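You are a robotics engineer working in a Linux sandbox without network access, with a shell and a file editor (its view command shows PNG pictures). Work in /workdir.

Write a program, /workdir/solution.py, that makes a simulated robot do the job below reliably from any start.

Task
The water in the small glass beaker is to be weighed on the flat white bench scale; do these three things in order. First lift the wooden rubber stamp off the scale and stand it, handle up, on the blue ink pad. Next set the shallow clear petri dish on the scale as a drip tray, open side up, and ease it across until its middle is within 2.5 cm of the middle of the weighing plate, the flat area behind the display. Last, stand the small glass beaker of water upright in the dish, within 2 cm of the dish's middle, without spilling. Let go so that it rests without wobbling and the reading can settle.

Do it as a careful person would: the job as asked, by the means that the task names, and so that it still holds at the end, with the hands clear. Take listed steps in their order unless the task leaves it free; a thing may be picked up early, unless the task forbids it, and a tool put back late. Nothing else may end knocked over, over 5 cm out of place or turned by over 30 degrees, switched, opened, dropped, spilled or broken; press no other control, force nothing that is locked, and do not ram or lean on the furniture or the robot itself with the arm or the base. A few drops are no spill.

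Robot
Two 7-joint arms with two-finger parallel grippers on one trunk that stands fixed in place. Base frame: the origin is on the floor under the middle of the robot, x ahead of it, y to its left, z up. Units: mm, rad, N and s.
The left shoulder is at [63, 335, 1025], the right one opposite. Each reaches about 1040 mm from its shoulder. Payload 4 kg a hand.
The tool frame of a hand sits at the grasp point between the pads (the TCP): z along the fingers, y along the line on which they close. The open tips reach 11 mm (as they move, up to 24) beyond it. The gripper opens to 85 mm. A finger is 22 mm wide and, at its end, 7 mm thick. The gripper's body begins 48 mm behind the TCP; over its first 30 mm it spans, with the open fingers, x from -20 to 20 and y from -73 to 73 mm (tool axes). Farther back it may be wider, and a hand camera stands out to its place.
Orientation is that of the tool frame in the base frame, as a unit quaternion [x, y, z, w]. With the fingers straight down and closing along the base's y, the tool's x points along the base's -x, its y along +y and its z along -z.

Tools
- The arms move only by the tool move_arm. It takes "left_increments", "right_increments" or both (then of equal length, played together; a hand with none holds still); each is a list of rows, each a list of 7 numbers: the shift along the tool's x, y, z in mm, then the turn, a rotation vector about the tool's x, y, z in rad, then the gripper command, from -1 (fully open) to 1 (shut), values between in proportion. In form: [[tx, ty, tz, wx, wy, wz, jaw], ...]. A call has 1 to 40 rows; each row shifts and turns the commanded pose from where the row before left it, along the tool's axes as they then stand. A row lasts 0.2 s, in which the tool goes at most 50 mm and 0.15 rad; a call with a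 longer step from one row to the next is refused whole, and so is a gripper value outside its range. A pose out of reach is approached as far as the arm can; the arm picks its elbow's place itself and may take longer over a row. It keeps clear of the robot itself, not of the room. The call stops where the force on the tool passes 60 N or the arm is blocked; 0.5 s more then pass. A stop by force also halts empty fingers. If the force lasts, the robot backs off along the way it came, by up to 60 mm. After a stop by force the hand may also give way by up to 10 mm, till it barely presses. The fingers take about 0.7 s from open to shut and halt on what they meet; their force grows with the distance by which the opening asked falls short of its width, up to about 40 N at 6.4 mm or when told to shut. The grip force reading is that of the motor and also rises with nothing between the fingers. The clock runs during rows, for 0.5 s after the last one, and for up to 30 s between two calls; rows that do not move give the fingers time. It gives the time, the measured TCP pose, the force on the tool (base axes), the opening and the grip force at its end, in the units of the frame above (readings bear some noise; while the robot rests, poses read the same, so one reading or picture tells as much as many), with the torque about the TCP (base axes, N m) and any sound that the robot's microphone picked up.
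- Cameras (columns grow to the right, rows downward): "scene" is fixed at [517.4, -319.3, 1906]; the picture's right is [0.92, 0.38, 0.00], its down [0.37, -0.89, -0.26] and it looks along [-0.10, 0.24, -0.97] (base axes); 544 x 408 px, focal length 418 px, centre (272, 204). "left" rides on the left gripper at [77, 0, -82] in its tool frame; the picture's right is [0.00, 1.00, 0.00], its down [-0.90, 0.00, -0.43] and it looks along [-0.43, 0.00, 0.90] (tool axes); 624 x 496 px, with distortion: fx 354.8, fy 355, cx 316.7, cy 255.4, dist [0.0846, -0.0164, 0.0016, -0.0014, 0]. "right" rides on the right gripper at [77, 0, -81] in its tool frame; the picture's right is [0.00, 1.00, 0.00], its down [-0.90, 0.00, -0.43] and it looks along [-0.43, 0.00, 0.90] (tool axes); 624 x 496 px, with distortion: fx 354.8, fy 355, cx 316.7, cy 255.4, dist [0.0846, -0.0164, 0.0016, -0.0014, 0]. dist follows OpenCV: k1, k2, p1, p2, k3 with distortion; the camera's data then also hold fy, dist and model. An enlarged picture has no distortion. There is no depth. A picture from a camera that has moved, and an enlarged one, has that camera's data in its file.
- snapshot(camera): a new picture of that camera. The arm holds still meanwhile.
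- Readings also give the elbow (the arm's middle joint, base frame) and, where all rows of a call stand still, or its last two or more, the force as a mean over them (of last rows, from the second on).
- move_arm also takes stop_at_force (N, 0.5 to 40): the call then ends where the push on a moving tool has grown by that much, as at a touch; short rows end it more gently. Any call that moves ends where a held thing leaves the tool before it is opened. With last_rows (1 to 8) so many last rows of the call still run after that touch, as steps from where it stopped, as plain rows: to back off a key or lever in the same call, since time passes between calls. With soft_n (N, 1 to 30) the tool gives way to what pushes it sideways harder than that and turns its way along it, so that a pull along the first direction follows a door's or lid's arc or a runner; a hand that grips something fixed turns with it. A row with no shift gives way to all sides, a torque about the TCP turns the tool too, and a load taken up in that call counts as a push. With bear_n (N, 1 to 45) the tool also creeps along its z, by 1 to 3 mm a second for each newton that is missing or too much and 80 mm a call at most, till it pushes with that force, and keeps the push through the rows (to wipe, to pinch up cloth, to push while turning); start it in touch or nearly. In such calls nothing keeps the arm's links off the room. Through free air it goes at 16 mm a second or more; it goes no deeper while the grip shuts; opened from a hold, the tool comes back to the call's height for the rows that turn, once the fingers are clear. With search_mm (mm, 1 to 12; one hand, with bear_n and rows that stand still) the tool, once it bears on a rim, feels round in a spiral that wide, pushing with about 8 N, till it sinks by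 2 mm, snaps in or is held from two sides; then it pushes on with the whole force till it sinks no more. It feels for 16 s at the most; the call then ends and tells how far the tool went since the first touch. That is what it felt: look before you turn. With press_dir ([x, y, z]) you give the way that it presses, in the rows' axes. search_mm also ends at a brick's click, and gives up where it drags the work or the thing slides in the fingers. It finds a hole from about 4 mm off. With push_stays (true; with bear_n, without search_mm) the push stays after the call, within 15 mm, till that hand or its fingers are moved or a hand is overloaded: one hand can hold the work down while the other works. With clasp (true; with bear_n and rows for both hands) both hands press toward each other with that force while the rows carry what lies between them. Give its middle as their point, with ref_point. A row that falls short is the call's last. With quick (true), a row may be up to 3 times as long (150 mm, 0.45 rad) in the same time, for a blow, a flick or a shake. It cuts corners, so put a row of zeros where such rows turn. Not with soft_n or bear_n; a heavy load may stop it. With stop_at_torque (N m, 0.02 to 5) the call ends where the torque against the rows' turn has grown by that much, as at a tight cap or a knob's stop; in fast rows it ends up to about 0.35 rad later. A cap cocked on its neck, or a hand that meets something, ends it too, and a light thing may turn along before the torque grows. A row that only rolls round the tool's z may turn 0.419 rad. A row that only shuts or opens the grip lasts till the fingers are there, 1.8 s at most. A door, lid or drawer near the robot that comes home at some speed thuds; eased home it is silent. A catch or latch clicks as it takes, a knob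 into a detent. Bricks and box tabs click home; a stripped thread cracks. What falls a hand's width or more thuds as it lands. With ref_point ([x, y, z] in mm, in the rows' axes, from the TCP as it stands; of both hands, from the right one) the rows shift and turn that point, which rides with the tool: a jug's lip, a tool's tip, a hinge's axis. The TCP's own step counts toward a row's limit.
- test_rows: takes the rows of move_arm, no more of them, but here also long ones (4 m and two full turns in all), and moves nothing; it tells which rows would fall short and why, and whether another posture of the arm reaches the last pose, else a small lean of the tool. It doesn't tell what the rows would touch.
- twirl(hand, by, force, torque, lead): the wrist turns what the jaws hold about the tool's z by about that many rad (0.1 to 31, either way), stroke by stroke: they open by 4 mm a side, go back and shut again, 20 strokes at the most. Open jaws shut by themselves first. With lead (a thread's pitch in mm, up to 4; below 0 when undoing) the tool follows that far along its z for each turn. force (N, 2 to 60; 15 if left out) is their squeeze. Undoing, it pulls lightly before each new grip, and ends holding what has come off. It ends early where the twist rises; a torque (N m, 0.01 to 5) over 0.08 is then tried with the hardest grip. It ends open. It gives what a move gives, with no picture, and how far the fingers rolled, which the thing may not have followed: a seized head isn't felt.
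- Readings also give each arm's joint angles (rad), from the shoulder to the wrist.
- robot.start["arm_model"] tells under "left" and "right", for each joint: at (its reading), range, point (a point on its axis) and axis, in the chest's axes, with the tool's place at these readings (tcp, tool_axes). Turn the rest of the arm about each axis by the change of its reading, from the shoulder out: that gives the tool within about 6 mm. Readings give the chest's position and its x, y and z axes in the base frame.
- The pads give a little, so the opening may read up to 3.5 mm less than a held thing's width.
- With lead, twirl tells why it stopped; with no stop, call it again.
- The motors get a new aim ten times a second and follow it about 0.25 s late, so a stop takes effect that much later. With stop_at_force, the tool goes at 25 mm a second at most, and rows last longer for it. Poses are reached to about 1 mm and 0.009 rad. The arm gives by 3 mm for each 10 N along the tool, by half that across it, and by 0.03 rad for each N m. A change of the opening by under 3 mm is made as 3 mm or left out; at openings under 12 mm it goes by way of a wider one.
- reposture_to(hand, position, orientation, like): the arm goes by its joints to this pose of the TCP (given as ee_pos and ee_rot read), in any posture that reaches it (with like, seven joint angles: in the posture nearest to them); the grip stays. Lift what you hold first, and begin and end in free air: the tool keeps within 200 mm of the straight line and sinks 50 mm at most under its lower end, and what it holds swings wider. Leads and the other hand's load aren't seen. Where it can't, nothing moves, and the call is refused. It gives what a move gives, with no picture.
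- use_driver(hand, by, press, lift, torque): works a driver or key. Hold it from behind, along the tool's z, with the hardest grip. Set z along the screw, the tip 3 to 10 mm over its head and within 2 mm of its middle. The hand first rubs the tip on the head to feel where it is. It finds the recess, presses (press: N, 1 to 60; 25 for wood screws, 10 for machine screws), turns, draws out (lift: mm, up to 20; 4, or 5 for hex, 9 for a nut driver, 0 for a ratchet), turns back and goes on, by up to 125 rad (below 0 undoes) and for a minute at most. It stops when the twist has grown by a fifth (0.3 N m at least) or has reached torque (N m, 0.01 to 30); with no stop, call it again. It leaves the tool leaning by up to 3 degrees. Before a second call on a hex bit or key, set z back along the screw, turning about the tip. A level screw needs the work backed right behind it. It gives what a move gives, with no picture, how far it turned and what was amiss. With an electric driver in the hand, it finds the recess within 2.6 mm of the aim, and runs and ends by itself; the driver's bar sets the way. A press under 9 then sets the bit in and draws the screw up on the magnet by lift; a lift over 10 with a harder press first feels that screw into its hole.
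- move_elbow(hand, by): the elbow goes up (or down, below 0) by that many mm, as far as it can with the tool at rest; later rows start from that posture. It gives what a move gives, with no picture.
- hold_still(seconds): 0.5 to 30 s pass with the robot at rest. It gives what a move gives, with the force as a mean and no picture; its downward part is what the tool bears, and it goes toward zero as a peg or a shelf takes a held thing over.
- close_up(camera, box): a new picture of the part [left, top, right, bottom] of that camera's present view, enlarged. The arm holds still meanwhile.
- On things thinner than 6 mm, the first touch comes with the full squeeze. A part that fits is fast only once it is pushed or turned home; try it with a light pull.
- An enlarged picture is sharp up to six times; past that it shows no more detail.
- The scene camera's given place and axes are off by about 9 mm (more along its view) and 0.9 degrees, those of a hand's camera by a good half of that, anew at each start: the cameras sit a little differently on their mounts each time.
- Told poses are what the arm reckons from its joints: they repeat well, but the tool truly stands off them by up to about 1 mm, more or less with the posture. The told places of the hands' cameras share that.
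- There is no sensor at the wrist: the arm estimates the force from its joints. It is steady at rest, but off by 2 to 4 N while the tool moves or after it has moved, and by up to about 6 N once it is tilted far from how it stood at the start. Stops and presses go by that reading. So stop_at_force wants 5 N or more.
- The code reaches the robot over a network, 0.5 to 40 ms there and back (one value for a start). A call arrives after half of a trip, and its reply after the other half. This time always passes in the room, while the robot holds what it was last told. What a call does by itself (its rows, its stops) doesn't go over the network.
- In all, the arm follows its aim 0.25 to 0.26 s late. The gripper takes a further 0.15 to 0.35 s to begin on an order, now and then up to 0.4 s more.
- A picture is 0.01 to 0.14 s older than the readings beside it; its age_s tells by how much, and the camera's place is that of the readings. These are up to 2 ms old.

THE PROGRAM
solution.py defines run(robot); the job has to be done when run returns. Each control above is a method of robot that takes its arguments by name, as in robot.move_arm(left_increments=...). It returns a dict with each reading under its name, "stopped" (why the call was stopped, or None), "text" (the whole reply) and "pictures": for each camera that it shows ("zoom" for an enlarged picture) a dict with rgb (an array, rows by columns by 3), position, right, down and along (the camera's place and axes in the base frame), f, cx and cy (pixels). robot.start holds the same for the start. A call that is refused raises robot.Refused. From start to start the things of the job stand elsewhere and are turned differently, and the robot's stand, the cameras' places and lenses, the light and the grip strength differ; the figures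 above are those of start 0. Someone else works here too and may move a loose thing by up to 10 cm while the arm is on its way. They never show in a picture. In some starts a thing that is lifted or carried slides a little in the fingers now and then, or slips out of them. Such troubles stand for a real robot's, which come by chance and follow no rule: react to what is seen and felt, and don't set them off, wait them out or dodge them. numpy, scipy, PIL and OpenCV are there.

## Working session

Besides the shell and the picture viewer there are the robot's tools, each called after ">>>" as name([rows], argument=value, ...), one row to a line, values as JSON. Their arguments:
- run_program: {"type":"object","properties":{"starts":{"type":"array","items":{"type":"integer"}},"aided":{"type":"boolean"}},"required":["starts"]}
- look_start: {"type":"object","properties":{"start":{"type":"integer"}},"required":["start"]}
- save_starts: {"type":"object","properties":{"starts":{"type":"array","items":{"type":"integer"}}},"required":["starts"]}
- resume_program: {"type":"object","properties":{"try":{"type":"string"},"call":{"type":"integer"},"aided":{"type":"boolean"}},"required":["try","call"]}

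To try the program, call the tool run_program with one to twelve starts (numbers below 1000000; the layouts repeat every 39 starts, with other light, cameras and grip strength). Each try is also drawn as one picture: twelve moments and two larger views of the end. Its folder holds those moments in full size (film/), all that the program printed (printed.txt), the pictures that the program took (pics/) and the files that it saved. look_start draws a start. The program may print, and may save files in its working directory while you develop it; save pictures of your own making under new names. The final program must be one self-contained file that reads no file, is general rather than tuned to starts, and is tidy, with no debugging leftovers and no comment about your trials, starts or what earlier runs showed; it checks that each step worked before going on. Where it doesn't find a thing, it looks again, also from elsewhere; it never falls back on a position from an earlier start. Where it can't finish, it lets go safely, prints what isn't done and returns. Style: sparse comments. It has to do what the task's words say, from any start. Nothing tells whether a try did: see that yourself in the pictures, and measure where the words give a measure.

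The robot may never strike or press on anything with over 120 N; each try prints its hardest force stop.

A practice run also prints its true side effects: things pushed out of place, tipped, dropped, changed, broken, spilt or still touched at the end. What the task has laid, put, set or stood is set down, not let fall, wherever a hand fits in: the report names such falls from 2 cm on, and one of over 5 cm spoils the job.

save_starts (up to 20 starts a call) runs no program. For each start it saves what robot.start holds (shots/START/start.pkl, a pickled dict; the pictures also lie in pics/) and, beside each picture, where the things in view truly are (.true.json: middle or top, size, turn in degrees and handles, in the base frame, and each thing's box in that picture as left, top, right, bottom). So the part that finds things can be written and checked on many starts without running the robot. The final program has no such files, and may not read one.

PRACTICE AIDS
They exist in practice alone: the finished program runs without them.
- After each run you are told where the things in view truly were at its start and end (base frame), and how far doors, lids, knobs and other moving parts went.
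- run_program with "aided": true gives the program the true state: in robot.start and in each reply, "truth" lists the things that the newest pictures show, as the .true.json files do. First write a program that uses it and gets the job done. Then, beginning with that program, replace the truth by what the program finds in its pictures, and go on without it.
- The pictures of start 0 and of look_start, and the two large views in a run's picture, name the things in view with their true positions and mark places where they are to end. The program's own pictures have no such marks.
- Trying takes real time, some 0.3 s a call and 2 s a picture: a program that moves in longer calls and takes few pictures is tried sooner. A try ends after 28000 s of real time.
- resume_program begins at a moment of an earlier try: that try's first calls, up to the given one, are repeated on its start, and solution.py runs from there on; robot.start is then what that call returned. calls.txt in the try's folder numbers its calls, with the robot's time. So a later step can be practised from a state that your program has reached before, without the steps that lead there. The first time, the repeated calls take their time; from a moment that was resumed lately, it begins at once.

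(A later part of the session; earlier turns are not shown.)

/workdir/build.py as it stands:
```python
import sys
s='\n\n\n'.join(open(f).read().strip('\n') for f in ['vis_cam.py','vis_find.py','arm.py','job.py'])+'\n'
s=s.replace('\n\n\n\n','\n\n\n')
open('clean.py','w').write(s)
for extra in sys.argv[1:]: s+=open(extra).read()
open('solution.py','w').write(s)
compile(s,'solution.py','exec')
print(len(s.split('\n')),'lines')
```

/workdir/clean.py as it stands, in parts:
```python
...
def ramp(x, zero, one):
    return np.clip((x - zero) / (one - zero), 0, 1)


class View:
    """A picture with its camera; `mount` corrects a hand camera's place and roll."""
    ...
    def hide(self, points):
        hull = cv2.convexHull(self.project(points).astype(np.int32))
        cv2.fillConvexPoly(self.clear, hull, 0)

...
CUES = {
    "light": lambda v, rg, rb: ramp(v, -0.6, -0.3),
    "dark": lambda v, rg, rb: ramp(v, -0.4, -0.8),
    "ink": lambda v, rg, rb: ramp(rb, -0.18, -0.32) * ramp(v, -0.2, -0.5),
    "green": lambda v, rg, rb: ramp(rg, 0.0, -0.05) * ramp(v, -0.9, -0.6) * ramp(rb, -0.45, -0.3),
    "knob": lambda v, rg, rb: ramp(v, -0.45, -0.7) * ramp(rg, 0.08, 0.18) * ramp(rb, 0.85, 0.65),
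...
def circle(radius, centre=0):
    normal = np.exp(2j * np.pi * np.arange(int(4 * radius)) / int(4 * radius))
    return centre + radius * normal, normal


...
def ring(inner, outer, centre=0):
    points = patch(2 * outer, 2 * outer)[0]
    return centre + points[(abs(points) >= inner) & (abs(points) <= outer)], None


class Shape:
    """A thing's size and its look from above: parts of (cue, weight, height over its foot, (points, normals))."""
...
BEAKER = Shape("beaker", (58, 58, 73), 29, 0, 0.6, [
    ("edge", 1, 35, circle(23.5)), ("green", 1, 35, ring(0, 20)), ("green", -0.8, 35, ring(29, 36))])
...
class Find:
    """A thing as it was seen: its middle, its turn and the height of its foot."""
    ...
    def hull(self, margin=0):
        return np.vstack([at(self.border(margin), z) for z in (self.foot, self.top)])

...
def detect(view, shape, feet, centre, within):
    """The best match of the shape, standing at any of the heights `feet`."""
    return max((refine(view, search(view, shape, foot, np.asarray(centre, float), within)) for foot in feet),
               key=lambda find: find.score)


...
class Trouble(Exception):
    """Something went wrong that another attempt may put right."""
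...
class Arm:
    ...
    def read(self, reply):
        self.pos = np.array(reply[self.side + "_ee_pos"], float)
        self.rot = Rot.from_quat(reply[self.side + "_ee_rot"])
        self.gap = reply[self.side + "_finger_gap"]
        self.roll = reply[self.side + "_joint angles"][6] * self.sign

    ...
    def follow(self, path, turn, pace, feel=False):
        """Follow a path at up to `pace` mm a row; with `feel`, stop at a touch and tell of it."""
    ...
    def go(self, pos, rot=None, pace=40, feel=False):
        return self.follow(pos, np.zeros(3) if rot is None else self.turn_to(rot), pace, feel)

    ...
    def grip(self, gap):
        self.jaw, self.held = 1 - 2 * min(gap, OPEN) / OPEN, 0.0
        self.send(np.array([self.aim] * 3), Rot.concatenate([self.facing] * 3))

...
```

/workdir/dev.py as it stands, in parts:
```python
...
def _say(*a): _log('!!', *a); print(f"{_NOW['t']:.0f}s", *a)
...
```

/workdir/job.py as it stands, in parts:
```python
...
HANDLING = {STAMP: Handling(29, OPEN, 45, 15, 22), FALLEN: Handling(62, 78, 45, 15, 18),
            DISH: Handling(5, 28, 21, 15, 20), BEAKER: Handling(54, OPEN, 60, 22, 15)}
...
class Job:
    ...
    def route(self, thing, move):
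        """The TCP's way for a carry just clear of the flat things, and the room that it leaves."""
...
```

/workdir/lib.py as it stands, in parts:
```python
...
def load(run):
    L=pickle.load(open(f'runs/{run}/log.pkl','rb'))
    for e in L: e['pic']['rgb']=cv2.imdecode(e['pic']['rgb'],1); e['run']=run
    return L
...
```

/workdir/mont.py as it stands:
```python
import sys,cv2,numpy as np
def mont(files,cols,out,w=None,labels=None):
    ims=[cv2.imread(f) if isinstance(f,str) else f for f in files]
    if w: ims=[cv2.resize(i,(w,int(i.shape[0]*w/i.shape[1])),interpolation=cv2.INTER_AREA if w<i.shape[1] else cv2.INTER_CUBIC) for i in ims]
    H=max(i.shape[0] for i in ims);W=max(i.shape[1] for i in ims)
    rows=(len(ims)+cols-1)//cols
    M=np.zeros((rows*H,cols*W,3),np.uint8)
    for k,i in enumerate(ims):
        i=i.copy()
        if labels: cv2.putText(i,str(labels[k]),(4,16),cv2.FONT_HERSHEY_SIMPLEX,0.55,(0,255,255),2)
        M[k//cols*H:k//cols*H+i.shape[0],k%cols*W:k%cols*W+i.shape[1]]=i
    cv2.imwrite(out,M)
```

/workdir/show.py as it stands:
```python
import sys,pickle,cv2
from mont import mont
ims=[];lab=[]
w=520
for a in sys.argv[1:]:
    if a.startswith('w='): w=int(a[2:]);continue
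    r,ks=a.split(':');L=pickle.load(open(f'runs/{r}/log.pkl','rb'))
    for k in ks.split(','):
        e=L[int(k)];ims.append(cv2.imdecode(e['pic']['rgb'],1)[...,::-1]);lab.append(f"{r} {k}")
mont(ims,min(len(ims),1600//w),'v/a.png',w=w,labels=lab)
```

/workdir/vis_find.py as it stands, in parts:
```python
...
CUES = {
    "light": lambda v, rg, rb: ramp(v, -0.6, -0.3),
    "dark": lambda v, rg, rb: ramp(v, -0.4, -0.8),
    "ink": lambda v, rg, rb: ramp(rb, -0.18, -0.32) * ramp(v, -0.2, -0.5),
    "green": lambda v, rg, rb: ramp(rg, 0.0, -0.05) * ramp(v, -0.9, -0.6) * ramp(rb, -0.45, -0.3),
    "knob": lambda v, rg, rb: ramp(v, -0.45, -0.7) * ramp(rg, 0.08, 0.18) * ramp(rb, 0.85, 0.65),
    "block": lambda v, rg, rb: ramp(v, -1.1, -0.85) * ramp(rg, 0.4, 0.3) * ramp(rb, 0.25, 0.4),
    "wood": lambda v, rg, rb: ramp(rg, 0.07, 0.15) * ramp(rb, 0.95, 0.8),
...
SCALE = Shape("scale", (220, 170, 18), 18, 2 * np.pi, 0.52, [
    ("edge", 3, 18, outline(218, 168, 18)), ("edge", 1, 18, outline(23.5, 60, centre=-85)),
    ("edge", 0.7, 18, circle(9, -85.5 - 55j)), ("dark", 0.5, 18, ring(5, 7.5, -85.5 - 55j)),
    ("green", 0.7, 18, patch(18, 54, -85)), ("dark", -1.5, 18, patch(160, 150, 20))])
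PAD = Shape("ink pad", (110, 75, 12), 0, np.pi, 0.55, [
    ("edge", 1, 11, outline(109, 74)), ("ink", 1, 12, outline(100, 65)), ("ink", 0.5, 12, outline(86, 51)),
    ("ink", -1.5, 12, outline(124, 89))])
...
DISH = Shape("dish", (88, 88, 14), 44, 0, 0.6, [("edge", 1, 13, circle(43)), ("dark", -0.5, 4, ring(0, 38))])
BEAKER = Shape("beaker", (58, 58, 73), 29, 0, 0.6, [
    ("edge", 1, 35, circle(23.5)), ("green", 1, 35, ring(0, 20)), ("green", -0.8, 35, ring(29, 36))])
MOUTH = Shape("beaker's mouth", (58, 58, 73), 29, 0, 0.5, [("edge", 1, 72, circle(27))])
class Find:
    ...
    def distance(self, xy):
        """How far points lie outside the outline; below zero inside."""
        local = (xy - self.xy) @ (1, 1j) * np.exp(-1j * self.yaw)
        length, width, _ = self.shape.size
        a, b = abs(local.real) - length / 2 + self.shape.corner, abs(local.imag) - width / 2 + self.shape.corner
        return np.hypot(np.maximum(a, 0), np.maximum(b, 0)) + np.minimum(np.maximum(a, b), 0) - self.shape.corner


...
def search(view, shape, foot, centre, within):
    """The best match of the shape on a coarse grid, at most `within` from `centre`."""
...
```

>>> run_program(starts=[31,36,105,106,107,108], aided=true)

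```text
start 31: the program ran to its end; ended at 225 s after 126 calls; force stops 0; side effects: none; picture: runs/017_start31/film.png
truly, at the start (base frame, mm): rubber stamp middle [645.0, -24.0, 966.0], turned 66.0 degrees; ink pad middle [596.0, -389.0, 916.0], turned -116.0 degrees; petri dish middle [554.0, 177.0, 917.0], turned -57.0 degrees; bench scale pan top [638.0, -50.0, 928.0], turned -90.0 degrees; small beaker middle [692.0, 119.0, 947.0], turned 129.0 degrees; bench scale tare button middle [534.0, -105.0, 929.0], slid to -0.0 (shut 0.0, open 2.0); bench scale middle [620.0, -50.0, 919.0], turned -90.0 degrees
truly, at the end (base frame, mm): rubber stamp middle [598.0, -387.0, 960.0], turned 64.0 degrees; ink pad middle [596.0, -389.0, 916.0], turned -116.0 degrees; petri dish middle [638.0, -49.0, 935.0], turned -77.0 degrees; bench scale pan top [638.0, -50.0, 928.0], turned -90.0 degrees; small beaker middle [640.0, -49.0, 969.0], turned 117.0 degrees; bench scale tare button middle [534.0, -105.0, 929.0], slid to -0.0 (shut 0.0, open 2.0); bench scale middle [620.0, -50.0, 919.0], turned -90.0 degrees; long wing bolt middle [806.0, -314.0, 965.0], turned 78.0 degrees; long wing bolt middle [806.0, -370.0, 965.0], turned 152.0 degrees
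truly, parts that move: bench scale tare button slides from 0 (shut) to 2 (open) mm: -0 at the start, -0 to -0 on the way, -0 at the end
122s dish left off by [ -3. -40.]
Done: the stamp stands on the ink pad, and the beaker in the dish on the scale.

start 36: the program ran to its end; ended at 230 s after 126 calls; force stops 0; side effects: none; picture: runs/017_start36/film.png
truly, at the start (base frame, mm): rubber stamp middle [607.0, 35.0, 966.0], turned -147.0 degrees; ink pad middle [647.0, -191.0, 916.0], turned 115.0 degrees; petri dish middle [581.0, 162.0, 917.0], turned 115.0 degrees; bench scale pan top [638.0, 0.0, 928.0], turned -90.0 degrees; small beaker middle [685.0, 248.0, 947.0], turned -101.0 degrees; bench scale tare button middle [534.0, -55.0, 929.0], slid to -0.0 (shut 0.0, open 2.0); bench scale middle [620.0, 0.0, 919.0], turned -90.0 degrees; sieve lid middle [680.0, 444.0, 972.0], turned -90.0 degrees; test sieve middle [680.0, 444.0, 944.0], turned -122.0 degrees; sieve pan middle [680.0, 444.0, 920.0], turned -90.0 degrees
truly, at the end (base frame, mm): rubber stamp middle [643.0, -192.0, 960.0], turned 117.0 degrees; ink pad middle [647.0, -191.0, 916.0], turned 115.0 degrees; petri dish middle [638.0, 0.0, 935.0], turned 105.0 degrees; bench scale pan top [638.0, 0.0, 928.0], turned -90.0 degrees; small beaker middle [638.0, 0.0, 969.0], turned -142.0 degrees; sieve lid middle [680.0, 444.0, 972.0], turned -90.0 degrees; test sieve middle [680.0, 444.0, 944.0], turned -122.0 degrees; sieve pan middle [680.0, 444.0, 920.0], turned -90.0 degrees; bench scale tare button middle [534.0, -55.0, 929.0], slid to -0.0 (shut 0.0, open 2.0); long wing bolt middle [806.0, -320.0, 965.0], turned 152.0 degrees; long wing bolt middle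 [806.0, -264.0, 965.0], turned 78.0 degrees
truly, parts that move: bench scale tare button slides from 0 (shut) to 2 (open) mm: -0 at the start, -0 to -0 on the way, -0 at the end
123s dish left off by [ 41.5 -12.6]
Done: the stamp stands on the ink pad, and the beaker in the dish on the scale.

start 105: the program ran to its end; ended at 224 s after 128 calls; force stops 0; side effects: none; picture: runs/017_start105/film.png
truly, at the start (base frame, mm): rubber stamp middle [524.0, 34.0, 966.0], turned -96.0 degrees; ink pad middle [576.0, -354.0, 916.0], turned -50.0 degrees; petri dish middle [541.0, 201.0, 917.0], turned -7.0 degrees; bench scale pan top [588.0, 50.0, 928.0], turned -90.0 degrees; small beaker middle [641.0, 243.0, 947.0], turned 91.0 degrees; bench scale tare button middle [484.0, -5.0, 929.0], slid to -0.0 (shut 0.0, open 2.0); bench scale middle [570.0, 50.0, 919.0], turned -90.0 degrees; long wing bolt middle [755.0, -87.0, 965.0], turned -70.0 degrees; long wing bolt middle [755.0, -147.0, 965.0], turned 4.0 degrees; long wing bolt middle [756.0, -214.0, 965.0], turned 78.0 degrees; long wing bolt middle [756.0, -270.0, 965.0], turned 152.0 degrees; long wing bolt middle [815.0, -84.0, 965.0], turned -33.0 degrees; sieve lid middle [630.0, 494.0, 972.0], turned -90.0 degrees; long wing bolt middle [815.0, -151.0, 965.0], turned 41.0 degrees; long bolt tray middle [785.0, -180.0, 918.0], turned -90.0 degrees; long wing bolt middle [814.0, -211.0, 965.0], turned 115.0 degrees
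truly, at the end (base frame, mm): rubber stamp middle [577.0, -352.0, 960.0], turned -50.0 degrees; ink pad middle [576.0, -354.0, 916.0], turned -50.0 degrees; petri dish middle [589.0, 51.0, 935.0], turned -14.0 degrees; bench scale pan top [588.0, 50.0, 928.0], turned -90.0 degrees; small beaker middle [587.0, 50.0, 969.0], turned 76.0 degrees; test sieve middle [630.0, 494.0, 944.0], turned -122.0 degrees; sieve pan middle [630.0, 494.0, 920.0], turned -90.0 degrees; long wing bolt middle [756.0, -270.0, 965.0], turned 152.0 degrees; bench scale middle [570.0, 50.0, 919.0], turned -90.0 degrees; bench scale tare button middle [484.0, -5.0, 929.0], slid to -0.0 (shut 0.0, open 2.0); long wing bolt middle [756.0, -214.0, 965.0], turned 78.0 degrees; soil core middle [762.0, -402.0, 939.0], turned -105.0 degrees; soil core middle [762.0, -480.0, 939.0], turned -98.0 degrees; long wing bolt middle [755.0, -147.0, 965.0], turned 4.0 degrees
truly, parts that move: bench scale tare button slides from 0 (shut) to 2 (open) mm: -0 at the start, -0 to -0 on the way, -0 at the end
120s dish left off by [-25.7 -20.4]
Done: the stamp stands on the ink pad, and the beaker in the dish on the scale.

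start 106: the program ran to its end; ended at 223 s after 126 calls; force stops 0; side effects: none; picture: runs/017_start106/film.png
truly, at the start (base frame, mm): rubber stamp middle [603.0, 5.0, 966.0], turned -160.0 degrees; ink pad middle [580.0, -457.0, 916.0], turned -40.0 degrees; petri dish middle [580.0, 170.0, 917.0], turned -132.0 degrees; bench scale pan top [638.0, -50.0, 928.0], turned -90.0 degrees; small beaker middle [697.0, 130.0, 947.0], turned 130.0 degrees; bench scale tare button middle [534.0, -105.0, 929.0], slid to -0.0 (shut 0.0, open 2.0); bench scale middle [620.0, -50.0, 919.0], turned -90.0 degrees; long wing bolt middle [805.0, -187.0, 965.0], turned -70.0 degrees; long wing bolt middle [805.0, -248.0, 965.0], turned 4.0 degrees
truly, at the end (base frame, mm): rubber stamp middle [582.0, -457.0, 960.0], turned 140.0 degrees; ink pad middle [580.0, -457.0, 916.0], turned -40.0 degrees; petri dish middle [641.0, -50.0, 935.0], turned -139.0 degrees; bench scale pan top [638.0, -50.0, 928.0], turned -90.0 degrees; small beaker middle [642.0, -50.0, 969.0], turned 116.0 degrees; sieve lid middle [680.0, 394.0, 972.0], turned -90.0 degrees; bench scale tare button middle [534.0, -105.0, 929.0], slid to -0.0 (shut 0.0, open 2.0); test sieve middle [680.0, 394.0, 944.0], turned -122.0 degrees; sieve pan middle [680.0, 394.0, 920.0], turned -90.0 degrees; bench scale middle [620.0, -50.0, 919.0], turned -90.0 degrees; long wing bolt middle [806.0, -314.0, 965.0], turned 78.0 degrees; long wing bolt middle [806.0, -370.0, 965.0], turned 152.0 degrees
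truly, parts that move: bench scale tare button slides from 0 (shut) to 2 (open) mm: -0 at the start, -0 to -0 on the way, -0 at the end
120s dish left off by [19.1 12. ]
Done: the stamp stands on the ink pad, and the beaker in the dish on the scale.

start 107: the program ran to its end; ended at 168 s after 92 calls; force stops 0; side effects: none; picture: runs/017_start107/film.png
truly, at the start (base frame, mm): rubber stamp middle [632.0, -11.0, 966.0], turned 59.0 degrees; ink pad middle [583.0, -396.0, 916.0], turned 166.0 degrees; petri dish middle [505.0, 213.0, 917.0], turned 132.0 degrees; bench scale pan top [588.0, 0.0, 928.0], turned -90.0 degrees; small beaker middle [667.0, 154.0, 947.0], turned -6.0 degrees; bench scale tare button middle [484.0, -55.0, 929.0], slid to -0.0 (shut 0.0, open 2.0); bench scale middle [570.0, 0.0, 919.0], turned -90.0 degrees; long wing bolt middle [755.0, -197.0, 965.0], turned 4.0 degrees; long wing bolt middle [755.0, -137.0, 965.0], turned -70.0 degrees; long wing bolt middle [756.0, -264.0, 965.0], turned 78.0 degrees; long wing bolt middle [756.0, -320.0, 965.0], turned 152.0 degrees; long bolt tray middle [785.0, -230.0, 918.0], turned -90.0 degrees; long wing bolt middle [815.0, -201.0, 965.0], turned 41.0 degrees; long wing bolt middle [815.0, -134.0, 965.0], turned -33.0 degrees; long wing bolt middle [814.0, -261.0, 965.0], turned 115.0 degrees; long wing bolt middle [814.0, -322.0, 965.0], turned -171.0 degrees
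truly, at the end (base frame, mm): rubber stamp middle [585.0, -395.0, 960.0], turned -14.0 degrees; ink pad middle [583.0, -396.0, 916.0], turned 166.0 degrees; petri dish middle [578.0, 13.0, 935.0], turned 114.0 degrees; bench scale pan top [588.0, 0.0, 928.0], turned -90.0 degrees; small beaker middle [580.0, 12.0, 969.0], turned -17.0 degrees; sieve lid middle [630.0, 444.0, 972.0], turned -90.0 degrees; test sieve middle [630.0, 444.0, 944.0], turned -122.0 degrees; sieve pan middle [630.0, 444.0, 920.0], turned -90.0 degrees; bench scale tare button middle [484.0, -55.0, 929.0], slid to -0.0 (shut 0.0, open 2.0); long wing bolt middle [756.0, -320.0, 965.0], turned 152.0 degrees; long wing bolt middle [756.0, -264.0, 965.0], turned 78.0 degrees; long wing bolt middle [755.0, -197.0, 965.0], turned 4.0 degrees; soil core middle [762.0, -452.0, 939.0], turned -105.0 degrees; bench scale middle [570.0, 0.0, 919.0], turned -90.0 degrees; long wing bolt middle [755.0, -137.0, 965.0], turned -70.0 degrees
truly, parts that move: bench scale tare button slides from 0 (shut) to 2 (open) mm: -0 at the start, -0 to -0 on the way, -0 at the end
132s dish left off by [-10.4  12. ]
Done: the stamp stands on the ink pad, and the beaker in the dish on the scale.

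start 108: the program ran to its end; ended at 238 s after 136 calls; force stops 0; side effects: none; picture: runs/017_start108/film.png
truly, at the start (base frame, mm): rubber stamp middle [670.0, 62.0, 966.0], turned -21.0 degrees; ink pad middle [537.0, -232.0, 916.0], turned 38.0 degrees; petri dish middle [569.0, 219.0, 917.0], turned 139.0 degrees; bench scale pan top [638.0, 0.0, 928.0], turned -90.0 degrees; small beaker middle [685.0, 222.0, 947.0], turned -60.0 degrees; bench scale tare button middle [534.0, -55.0, 929.0], slid to -0.0 (shut 0.0, open 2.0); bench scale middle [620.0, 0.0, 919.0], turned -90.0 degrees; sieve lid middle [680.0, 444.0, 972.0], turned -90.0 degrees; test sieve middle [680.0, 444.0, 944.0], turned -122.0 degrees; sieve pan middle [680.0, 444.0, 920.0], turned -90.0 degrees
truly, at the end (base frame, mm): rubber stamp middle [538.0, -231.0, 960.0], turned 38.0 degrees; ink pad middle [537.0, -232.0, 916.0], turned 38.0 degrees; petri dish middle [637.0, -1.0, 935.0], turned 135.0 degrees; bench scale pan top [638.0, 0.0, 928.0], turned -90.0 degrees; small beaker middle [637.0, -4.0, 969.0], turned -76.0 degrees; sieve lid middle [680.0, 444.0, 972.0], turned -90.0 degrees; test sieve middle [680.0, 444.0, 944.0], turned -122.0 degrees; sieve pan middle [680.0, 444.0, 920.0], turned -90.0 degrees; bench scale tare button middle [534.0, -55.0, 929.0], slid to -0.0 (shut 0.0, open 2.0); long wing bolt middle [806.0, -320.0, 965.0], turned 152.0 degrees; long wing bolt middle [806.0, -264.0, 965.0], turned 78.0 degrees
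truly, parts that move: bench scale tare button slides from 0 (shut) to 2 (open) mm: -0 at the start, -0 to -0 on the way, -0 at the end
133s dish left off by [  9.5 -24.4]
Done: the stamp stands on the ink pad, and the beaker in the dish on the scale.
```

```bash
cd /workdir && cat > marg.py <<'E'
import sys,glob,re,numpy as np,collections
T=collections.defaultdict(list);F=collections.defaultdict(list);E=collections.defaultdict(list)
for d in sum([glob.glob(f'runs/{a}_*') for a in sys.argv[1:]],[]):
    tag='';best={};pic=0;seen_plan=False
    for l in open(d+'/log.txt'):
        if '  pic ' in l: tag=l.split()[-1];pic=l.split()[3]
        if ' plan ' in l: seen_plan=True
        m=re.search(r'match (.*?) \[.*score (.*?) err \[(.*?)\]',l)
        if not m: continue
        k,s,e=m.group(1),float(m.group(2)),np.linalg.norm(list(map(float,m.group(3).split())))
        w=(s,d[5:],pic)
        if e>20: F[k].append(w)
        elif not seen_plan:
            if s>best.get(k,(0,))[0]: best[k]=w+(e,)
        else:
            st='close' if 'close_in' in tag and 'locate' not in tag else 'check'
            T[k,st].append(w);E[k,st].append(e)
    for k,w in best.items(): T[k,'survey'].append(w[:3]);E[k,'survey'].append(w[3])
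for k in sorted(T): print(k,len(T[k]),'err p50/max',np.percentile(E[k],[50,100]).round(1),sorted(T[k])[:3])
for k in sorted(F): print('FALSE',k,len(F[k]),sorted(F[k])[::-1][:4])
E
python marg.py 008 009 010 013 016 017
```

```text
('beaker', 'check') 46 err p50/max [2.3 5.7] [(0.81, '010_start12', '16'), (0.81, '017_start105', '20'), (0.83, '017_start105', '29')]
('beaker', 'close') 119 err p50/max [1.6 5.2] [(0.72, '017_start105', '16'), (0.72, '017_start107', '19'), (0.72, '017_start107', '20')]
('beaker', 'survey') 43 err p50/max [2.8 9.8] [(0.64, '009_start21', '6'), (0.64, '010_start21', '6'), (0.64, '016_start29', '6')]
('dish', 'check') 116 err p50/max [2.3 5.6] [(0.74, '009_start3', '16'), (0.75, '010_start16', '16'), (0.75, '017_start105', '29')]
('dish', 'close') 174 err p50/max [1.8 4.6] [(0.49, '008_start1', '12'), (0.75, '013_start23', '18'), (0.77, '013_start23', '17')]
('dish', 'survey') 43 err p50/max [2.4 9.1] [(0.82, '010_start16', '6'), (0.85, '009_start3', '6'), (0.85, '016_start100', '6')]
('fallen', 'check') 3 err p50/max [1.6 2.6] [(0.86, '016_start29', '10'), (0.86, '016_start29', '12'), (0.91, '016_start29', '17')]
('fallen', 'close') 7 err p50/max [ 8.9 12.3] [(0.64, '016_start29', '14'), (0.65, '016_start29', '15'), (0.74, '016_start29', '13')]
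('ink pad', 'check') 85 err p50/max [1.6 4.8] [(0.62, '009_start21', '9'), (0.71, '013_start23', '10'), (0.73, '017_start105', '10')]
('ink pad', 'survey') 43 err p50/max [2.4 8. ] [(0.98, '008_start1', '6'), (0.98, '009_start0', '6'), (0.98, '009_start10', '6')]
('scale', 'check') 97 err p50/max [1.6 4.2] [(0.89, '009_start38', '16'), (0.89, '013_start32', '15'), (0.9, '009_start21', '13')]
('scale', 'survey') 43 err p50/max [1.7 3.7] [(0.75, '010_start15', '4'), (0.8, '013_start23', '4'), (0.82, '010_start8', '4')]
('stamp', 'check') 44 err p50/max [ 1.4 16.7] [(0.47, '010_start15', '17'), (0.54, '010_start15', '16'), (0.83, '010_start12', '10')]
('stamp', 'close') 108 err p50/max [1. 3.] [(0.77, '010_start8', '8'), (0.81, '010_start8', '7'), (0.84, '009_start3', '8')]
('stamp', 'survey') 43 err p50/max [1.7 4.3] [(0.72, '009_start21', '6'), (0.73, '010_start21', '6'), (0.77, '010_start19', '6')]
FALSE beaker 66 [(0.57, '013_start27', '6'), (0.54, '010_start15', '6'), (0.52, '017_start105', '19'), (0.51, '017_start36', '19')]
FALSE dish 69 [(0.44, '010_start11', '6'), (0.43, '010_start18', '6'), (0.41, '013_start27', '6'), (0.41, '010_start14', '6')]
FALSE fallen 14 [(0.34, '016_start104', '6'), (0.34, '013_start30', '6'), (0.3, '016_start29', '6'), (0.3, '013_start23', '6')]
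FALSE ink pad 77 [(0.44, '010_start21', '6'), (0.44, '009_start21', '6'), (0.4, '010_start13', '6'), (0.26, '017_start105', '6')]
FALSE stamp 75 [(0.45, '010_start13', '6'), (0.44, '010_start18', '6'), (0.44, '009_start2', '6'), (0.42, '009_start7', '6')]
```

```bash
cd /workdir && grep "match beaker" runs/013_start27/log.txt | head -3; grep "match beaker" runs/010_start15/log.txt | head -3;  grep "match beaker" runs/016_start29/log.txt | head -3; grep "match beaker" runs/010_start21/log.txt | head -3; python show.py 013_start27:4,5,6 016_start29:4,5,6
```

```text
43.8 #21     match beaker [521.4  87.8] yaw 0 foot 928 score 0.57 err [-119.6 -155.2] NO
43.8 #21     match beaker [643.9 243.5] yaw 0 foot 910 score 0.71 err [2.9 0.5] ok
43.8 #21     match beaker [ 501.8 -200.4] yaw 0 foot 910 score 0.34 err [-139.2 -443.4] NO
38.1 #21     match beaker [671.5 110.9] yaw 0 foot 910 score 0.65 err [ 1.5 -2.1] ok
38.1 #21     match beaker [671.7 113.1] yaw 0 foot 910 score 0.66 err [1.7 0.1] ok
38.1 #21     match beaker [ 500.1 -214.4] yaw 0 foot 910 score 0.54 err [-169.9 -327.4] NO
43.5 #21     match beaker [668.6 156.8] yaw 0 foot 910 score 0.64 err [1.6 2.8] ok
43.5 #21     match beaker [668.2 155.5] yaw 0 foot 910 score 0.62 err [1.2 1.5] ok
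43.5 #21     match beaker [ 502.1 -251.8] yaw 0 foot 910 score 0.21 err [-164.9 -405.8] NO
40.4 #21     match beaker [582.   48.1] yaw 0 foot 928 score 0.42 err [-177.  -169.9] NO
40.4 #21     match beaker [761.5 218.2] yaw 0 foot 910 score 0.64 err [2.5 0.2] ok
40.4 #21     match beaker [597.3 -99.6] yaw 0 foot 910 score 0.22 err [-161.7 -317.6] NO
```

View /workdir/v/a.png

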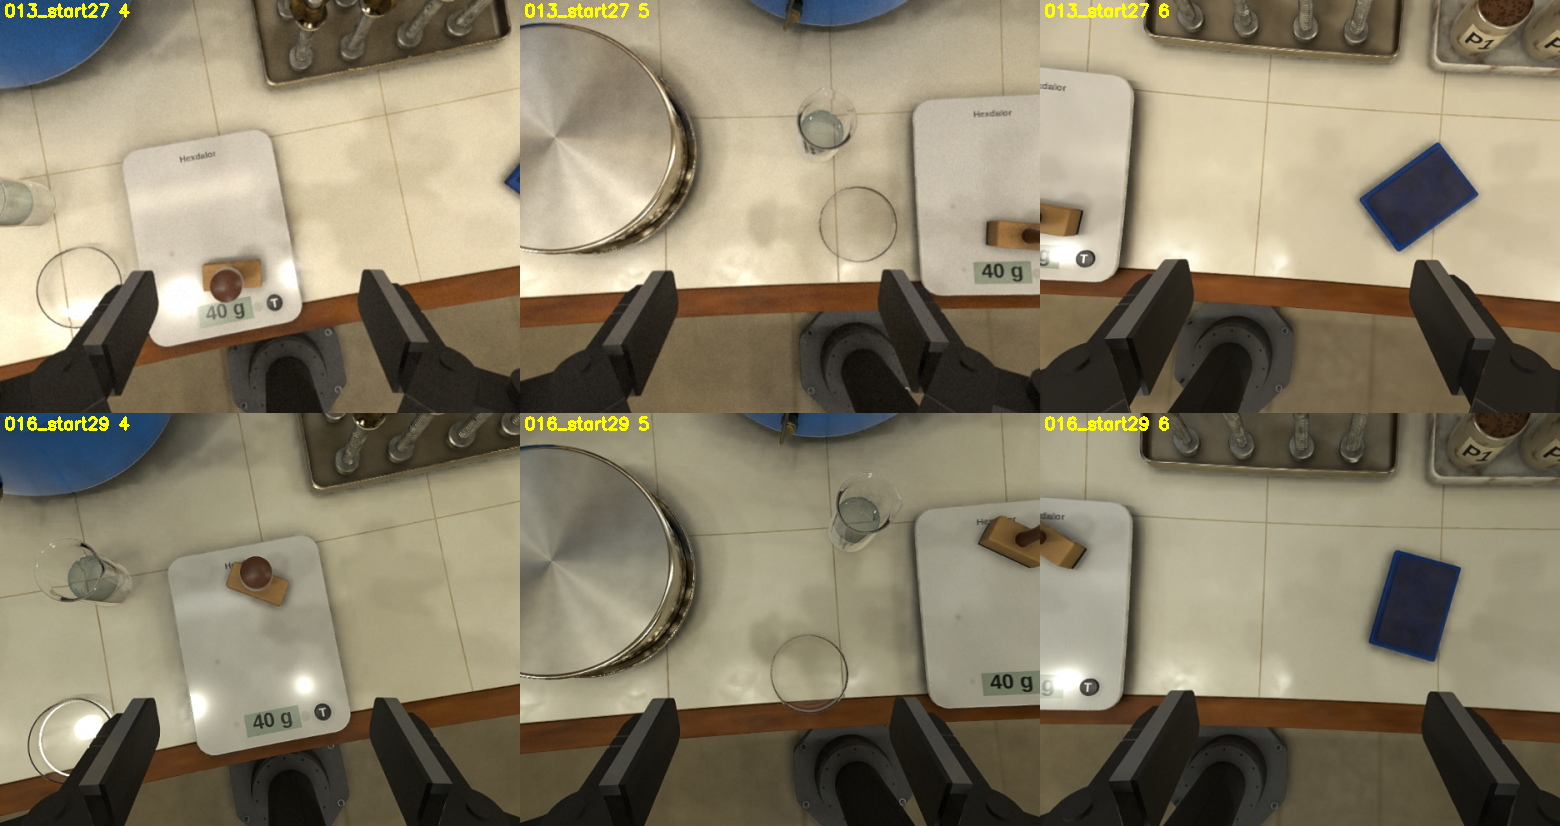

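```bash
cd /workdir && cat > t_w.py <<'E'
import glob,pickle,cv2,numpy as np,sys
from multiprocessing import Pool
import clean
from clean import *
np.set_printoptions(precision=2,suppress=True)
def view(e):
    p=dict(e['pic']);p['rgb']=cv2.imdecode(p['rgb'],1)
    return View(p,e['mount'],(e['pos'],Rot.from_quat(e['quat']),e['gap']))
g=CUES['green']
CUES['w1']=lambda v,rg,rb:g(v,rg,rb)*ramp(v,0.0,-0.1)
CUES['w2']=lambda v,rg,rb:ramp(rg,0.0,-0.05)*ramp(v,-0.9,-0.6)*ramp(v,-0.03,-0.15)*ramp(rb,-0.45,-0.3)
CUES['w3']=lambda v,rg,rb:ramp(rg,-0.02,-0.06)*ramp(v,-0.9,-0.6)*ramp(v,0.0,-0.1)*ramp(rb,-0.45,-0.3)
S={c:Shape('beaker',(58,58,73),29,0,0.6,[("edge",1,35,circle(23.5)),(c,1,35,ring(0,20)),(c,-0.8,35,ring(29,36))]) for c in('green','w1','w2','w3')}
def one(d):
    L=pickle.load(open(d+'/log.pkl','rb'));out=[]
    for i,e in enumerate(L):
        if 'beaker' not in e['truth'] or e['mount'] is None or e['gap']<80: continue
        if not(i in(4,5,6) or 'beaker' in e['tag'] or 'dish_is_set' in e['tag']): continue
        T=e['truth']['beaker'];v=view(e);c=np.array(T['centre'][:2]);foot=T['centre'][2]-37
        dist=norm(c-v.pos[:2]);row=[]
        for k,s in S.items():
            t=detect(v,s,[foot],c,8) if dist<130 else None
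            v2=view(e);v2.hide(Find(BEAKER,c,0,foot,1).hull(8))
            f=detect(v2,s,[910],v.pos[:2]+(40,0),190) if i in(4,5,6) or 'dish_is' in e['tag'] else None
            row.append((t.score if t else np.nan,norm(t.xy-c) if t else np.nan,f.score if f else np.nan))
        out.append((d[5:],i,'survey' if i<7 else 'close' if e['tag'].endswith('close_in') else 'check',row))
    return out
R=sum(Pool(2).map(one,sorted(glob.glob('runs/01[0367]*'))),[])
pickle.dump(R,open('t_w.pkl','wb'))
for j,k in enumerate(S):
    o=k
    for st in('survey','close','check'):
        a=np.array([r[3][j] for r in R if r[2]==st]);o+=f" | {st} true {np.nanpercentile(a[:,0],[0,10,50])} err {np.nanmax(a[:,1]):.1f}"
    a=np.array([r[3][j][2] for r in R]);print(o,'| false',np.nanpercentile(a,[50,90,100]))
E
OMP_NUM_THREADS=1 OPENBLAS_NUM_THREADS=1 timeout 570 python t_w.py
```

```text
green | survey true [0.62 0.67 0.71] err 7.9 | close true [0.72 0.76 0.87] err 4.0 | check true [0.63 0.84 0.87] err 5.2 | false [0.36 0.47 0.62]
w1 | survey true [0.62 0.68 0.72] err 7.9 | close true [0.73 0.77 0.87] err 4.0 | check true [0.64 0.78 0.81] err 5.2 | false [0.35 0.44 0.48]
w2 | survey true [0.63 0.69 0.72] err 7.8 | close true [0.73 0.77 0.86] err 4.2 | check true [0.64 0.72 0.76] err 7.0 | false [0.35 0.43 0.47]
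w3 | survey true [0.51 0.56 0.61] err 8.4 | close true [0.55 0.62 0.77] err 5.0 | check true [0.54 0.74 0.82] err 5.2 | false [0.34 0.44 0.47]
```

```bash
cd /workdir && sed -i "s/^CUES\['w2'\].*/CUES['w2']=lambda v,rg,rb:g(v,rg,rb)*ramp(v,0.06,-0.04)/; s/^CUES\['w3'\].*/CUES['w3']=lambda v,rg,rb:g(v,rg,rb)*ramp(v,0.12,0.0)/; s/for c in('green','w1','w2','w3')/for c in('w2','w3')/" t_w.py && OMP_NUM_THREADS=1 OPENBLAS_NUM_THREADS=1 timeout 570 python t_w.py
```

```text
w2 | survey true [0.62 0.68 0.71] err 7.9 | close true [0.72 0.76 0.87] err 4.0 | check true [0.63 0.84 0.87] err 5.2 | false [0.36 0.44 0.49]
w3 | survey true [0.62 0.67 0.71] err 7.9 | close true [0.72 0.76 0.87] err 4.0 | check true [0.63 0.84 0.87] err 5.2 | false [0.36 0.43 0.49]
```

```bash
cd /workdir && python - <<'E'
s=open('vis_find.py').read()
s=s.replace('''    "light": lambda v, rg, rb: ramp(v, -0.6, -0.3),\n''','')
s=s.replace('''    "green": lambda v, rg, rb: ramp(rg, 0.0, -0.05) * ramp(v, -0.9, -0.6) * ramp(rb, -0.45, -0.3),
''','''    "green": lambda v, rg, rb: ramp(rg, 0.0, -0.05) * ramp(v, -0.9, -0.6) * ramp(rb, -0.45, -0.3),
    "water": lambda v, rg, rb: CUES["green"](v, rg, rb) * ramp(v, 0.08, -0.02),
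''')
s=s.replace('''BEAKER = Shape("beaker", (58, 58, 73), 29, 0, 0.6, [
    ("edge", 1, 35, circle(23.5)), ("green", 1, 35, ring(0, 20)), ("green", -0.8, 35, ring(29, 36))])''','''BEAKER = Shape("beaker", (58, 58, 73), 29, 0, 0.56, [
    ("edge", 1, 35, circle(23.5)), ("water", 1, 35, ring(0, 20)), ("water", -0.8, 35, ring(29, 36))])''')
open('vis_find.py','w').write(s)
E
grep -c '"light"' vis_find.py job.py; cat > inj_edge.py <<'E'


# ---- practice only: let the stamp go over an edge ----
_carry0 = Job.carry
def _carry(s, thing, move):
    if getattr(s, '_dropped', False): return _carry0(s, thing, move)
    s._dropped = True
    rng = np.random.default_rng(int(abs(thing.xy[1]) * 1000) % 9973)
    arm = s.arm
    path, _ = s.route(thing, move._replace(pos=arm.aim, rot=arm.facing))
    s.hang = -Rot.from_rotvec(move.turn).apply(thing.hull() - arm.aim)[:, 2].min()
    u = np.linspace(0, 15, 300); fine = np.column_stack([np.interp(u, np.arange(16), a) for a in path.T])
    flat = s.things[SCALE if rng.random() < 0.5 else PAD]
    k = np.argmin(abs(flat.distance(fine[:, :2]) - rng.uniform(0, 16)))
    arm.go(path[0], pace=6)
    arm.follow(fine[5:k + 1:3], move.turn * u[k] / 15, HANDLING[thing.shape].pace)
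    arm.grip(arm.gap + 30)
    thing.xy = move.goal + (arm.pos - path[-1])[:2]
    _say('let fall at', flat.shape.name, thing.xy)
    raise Trouble('practice slip')
Job.carry = _carry
def _done(s): raise Trouble('practice ends here')
Job.move_dish = lambda s: None
Job.dish_is_set = _done
E
python build.py dev.py inj_edge.py
```

```text
vis_find.py:0
job.py:0
991 lines
```

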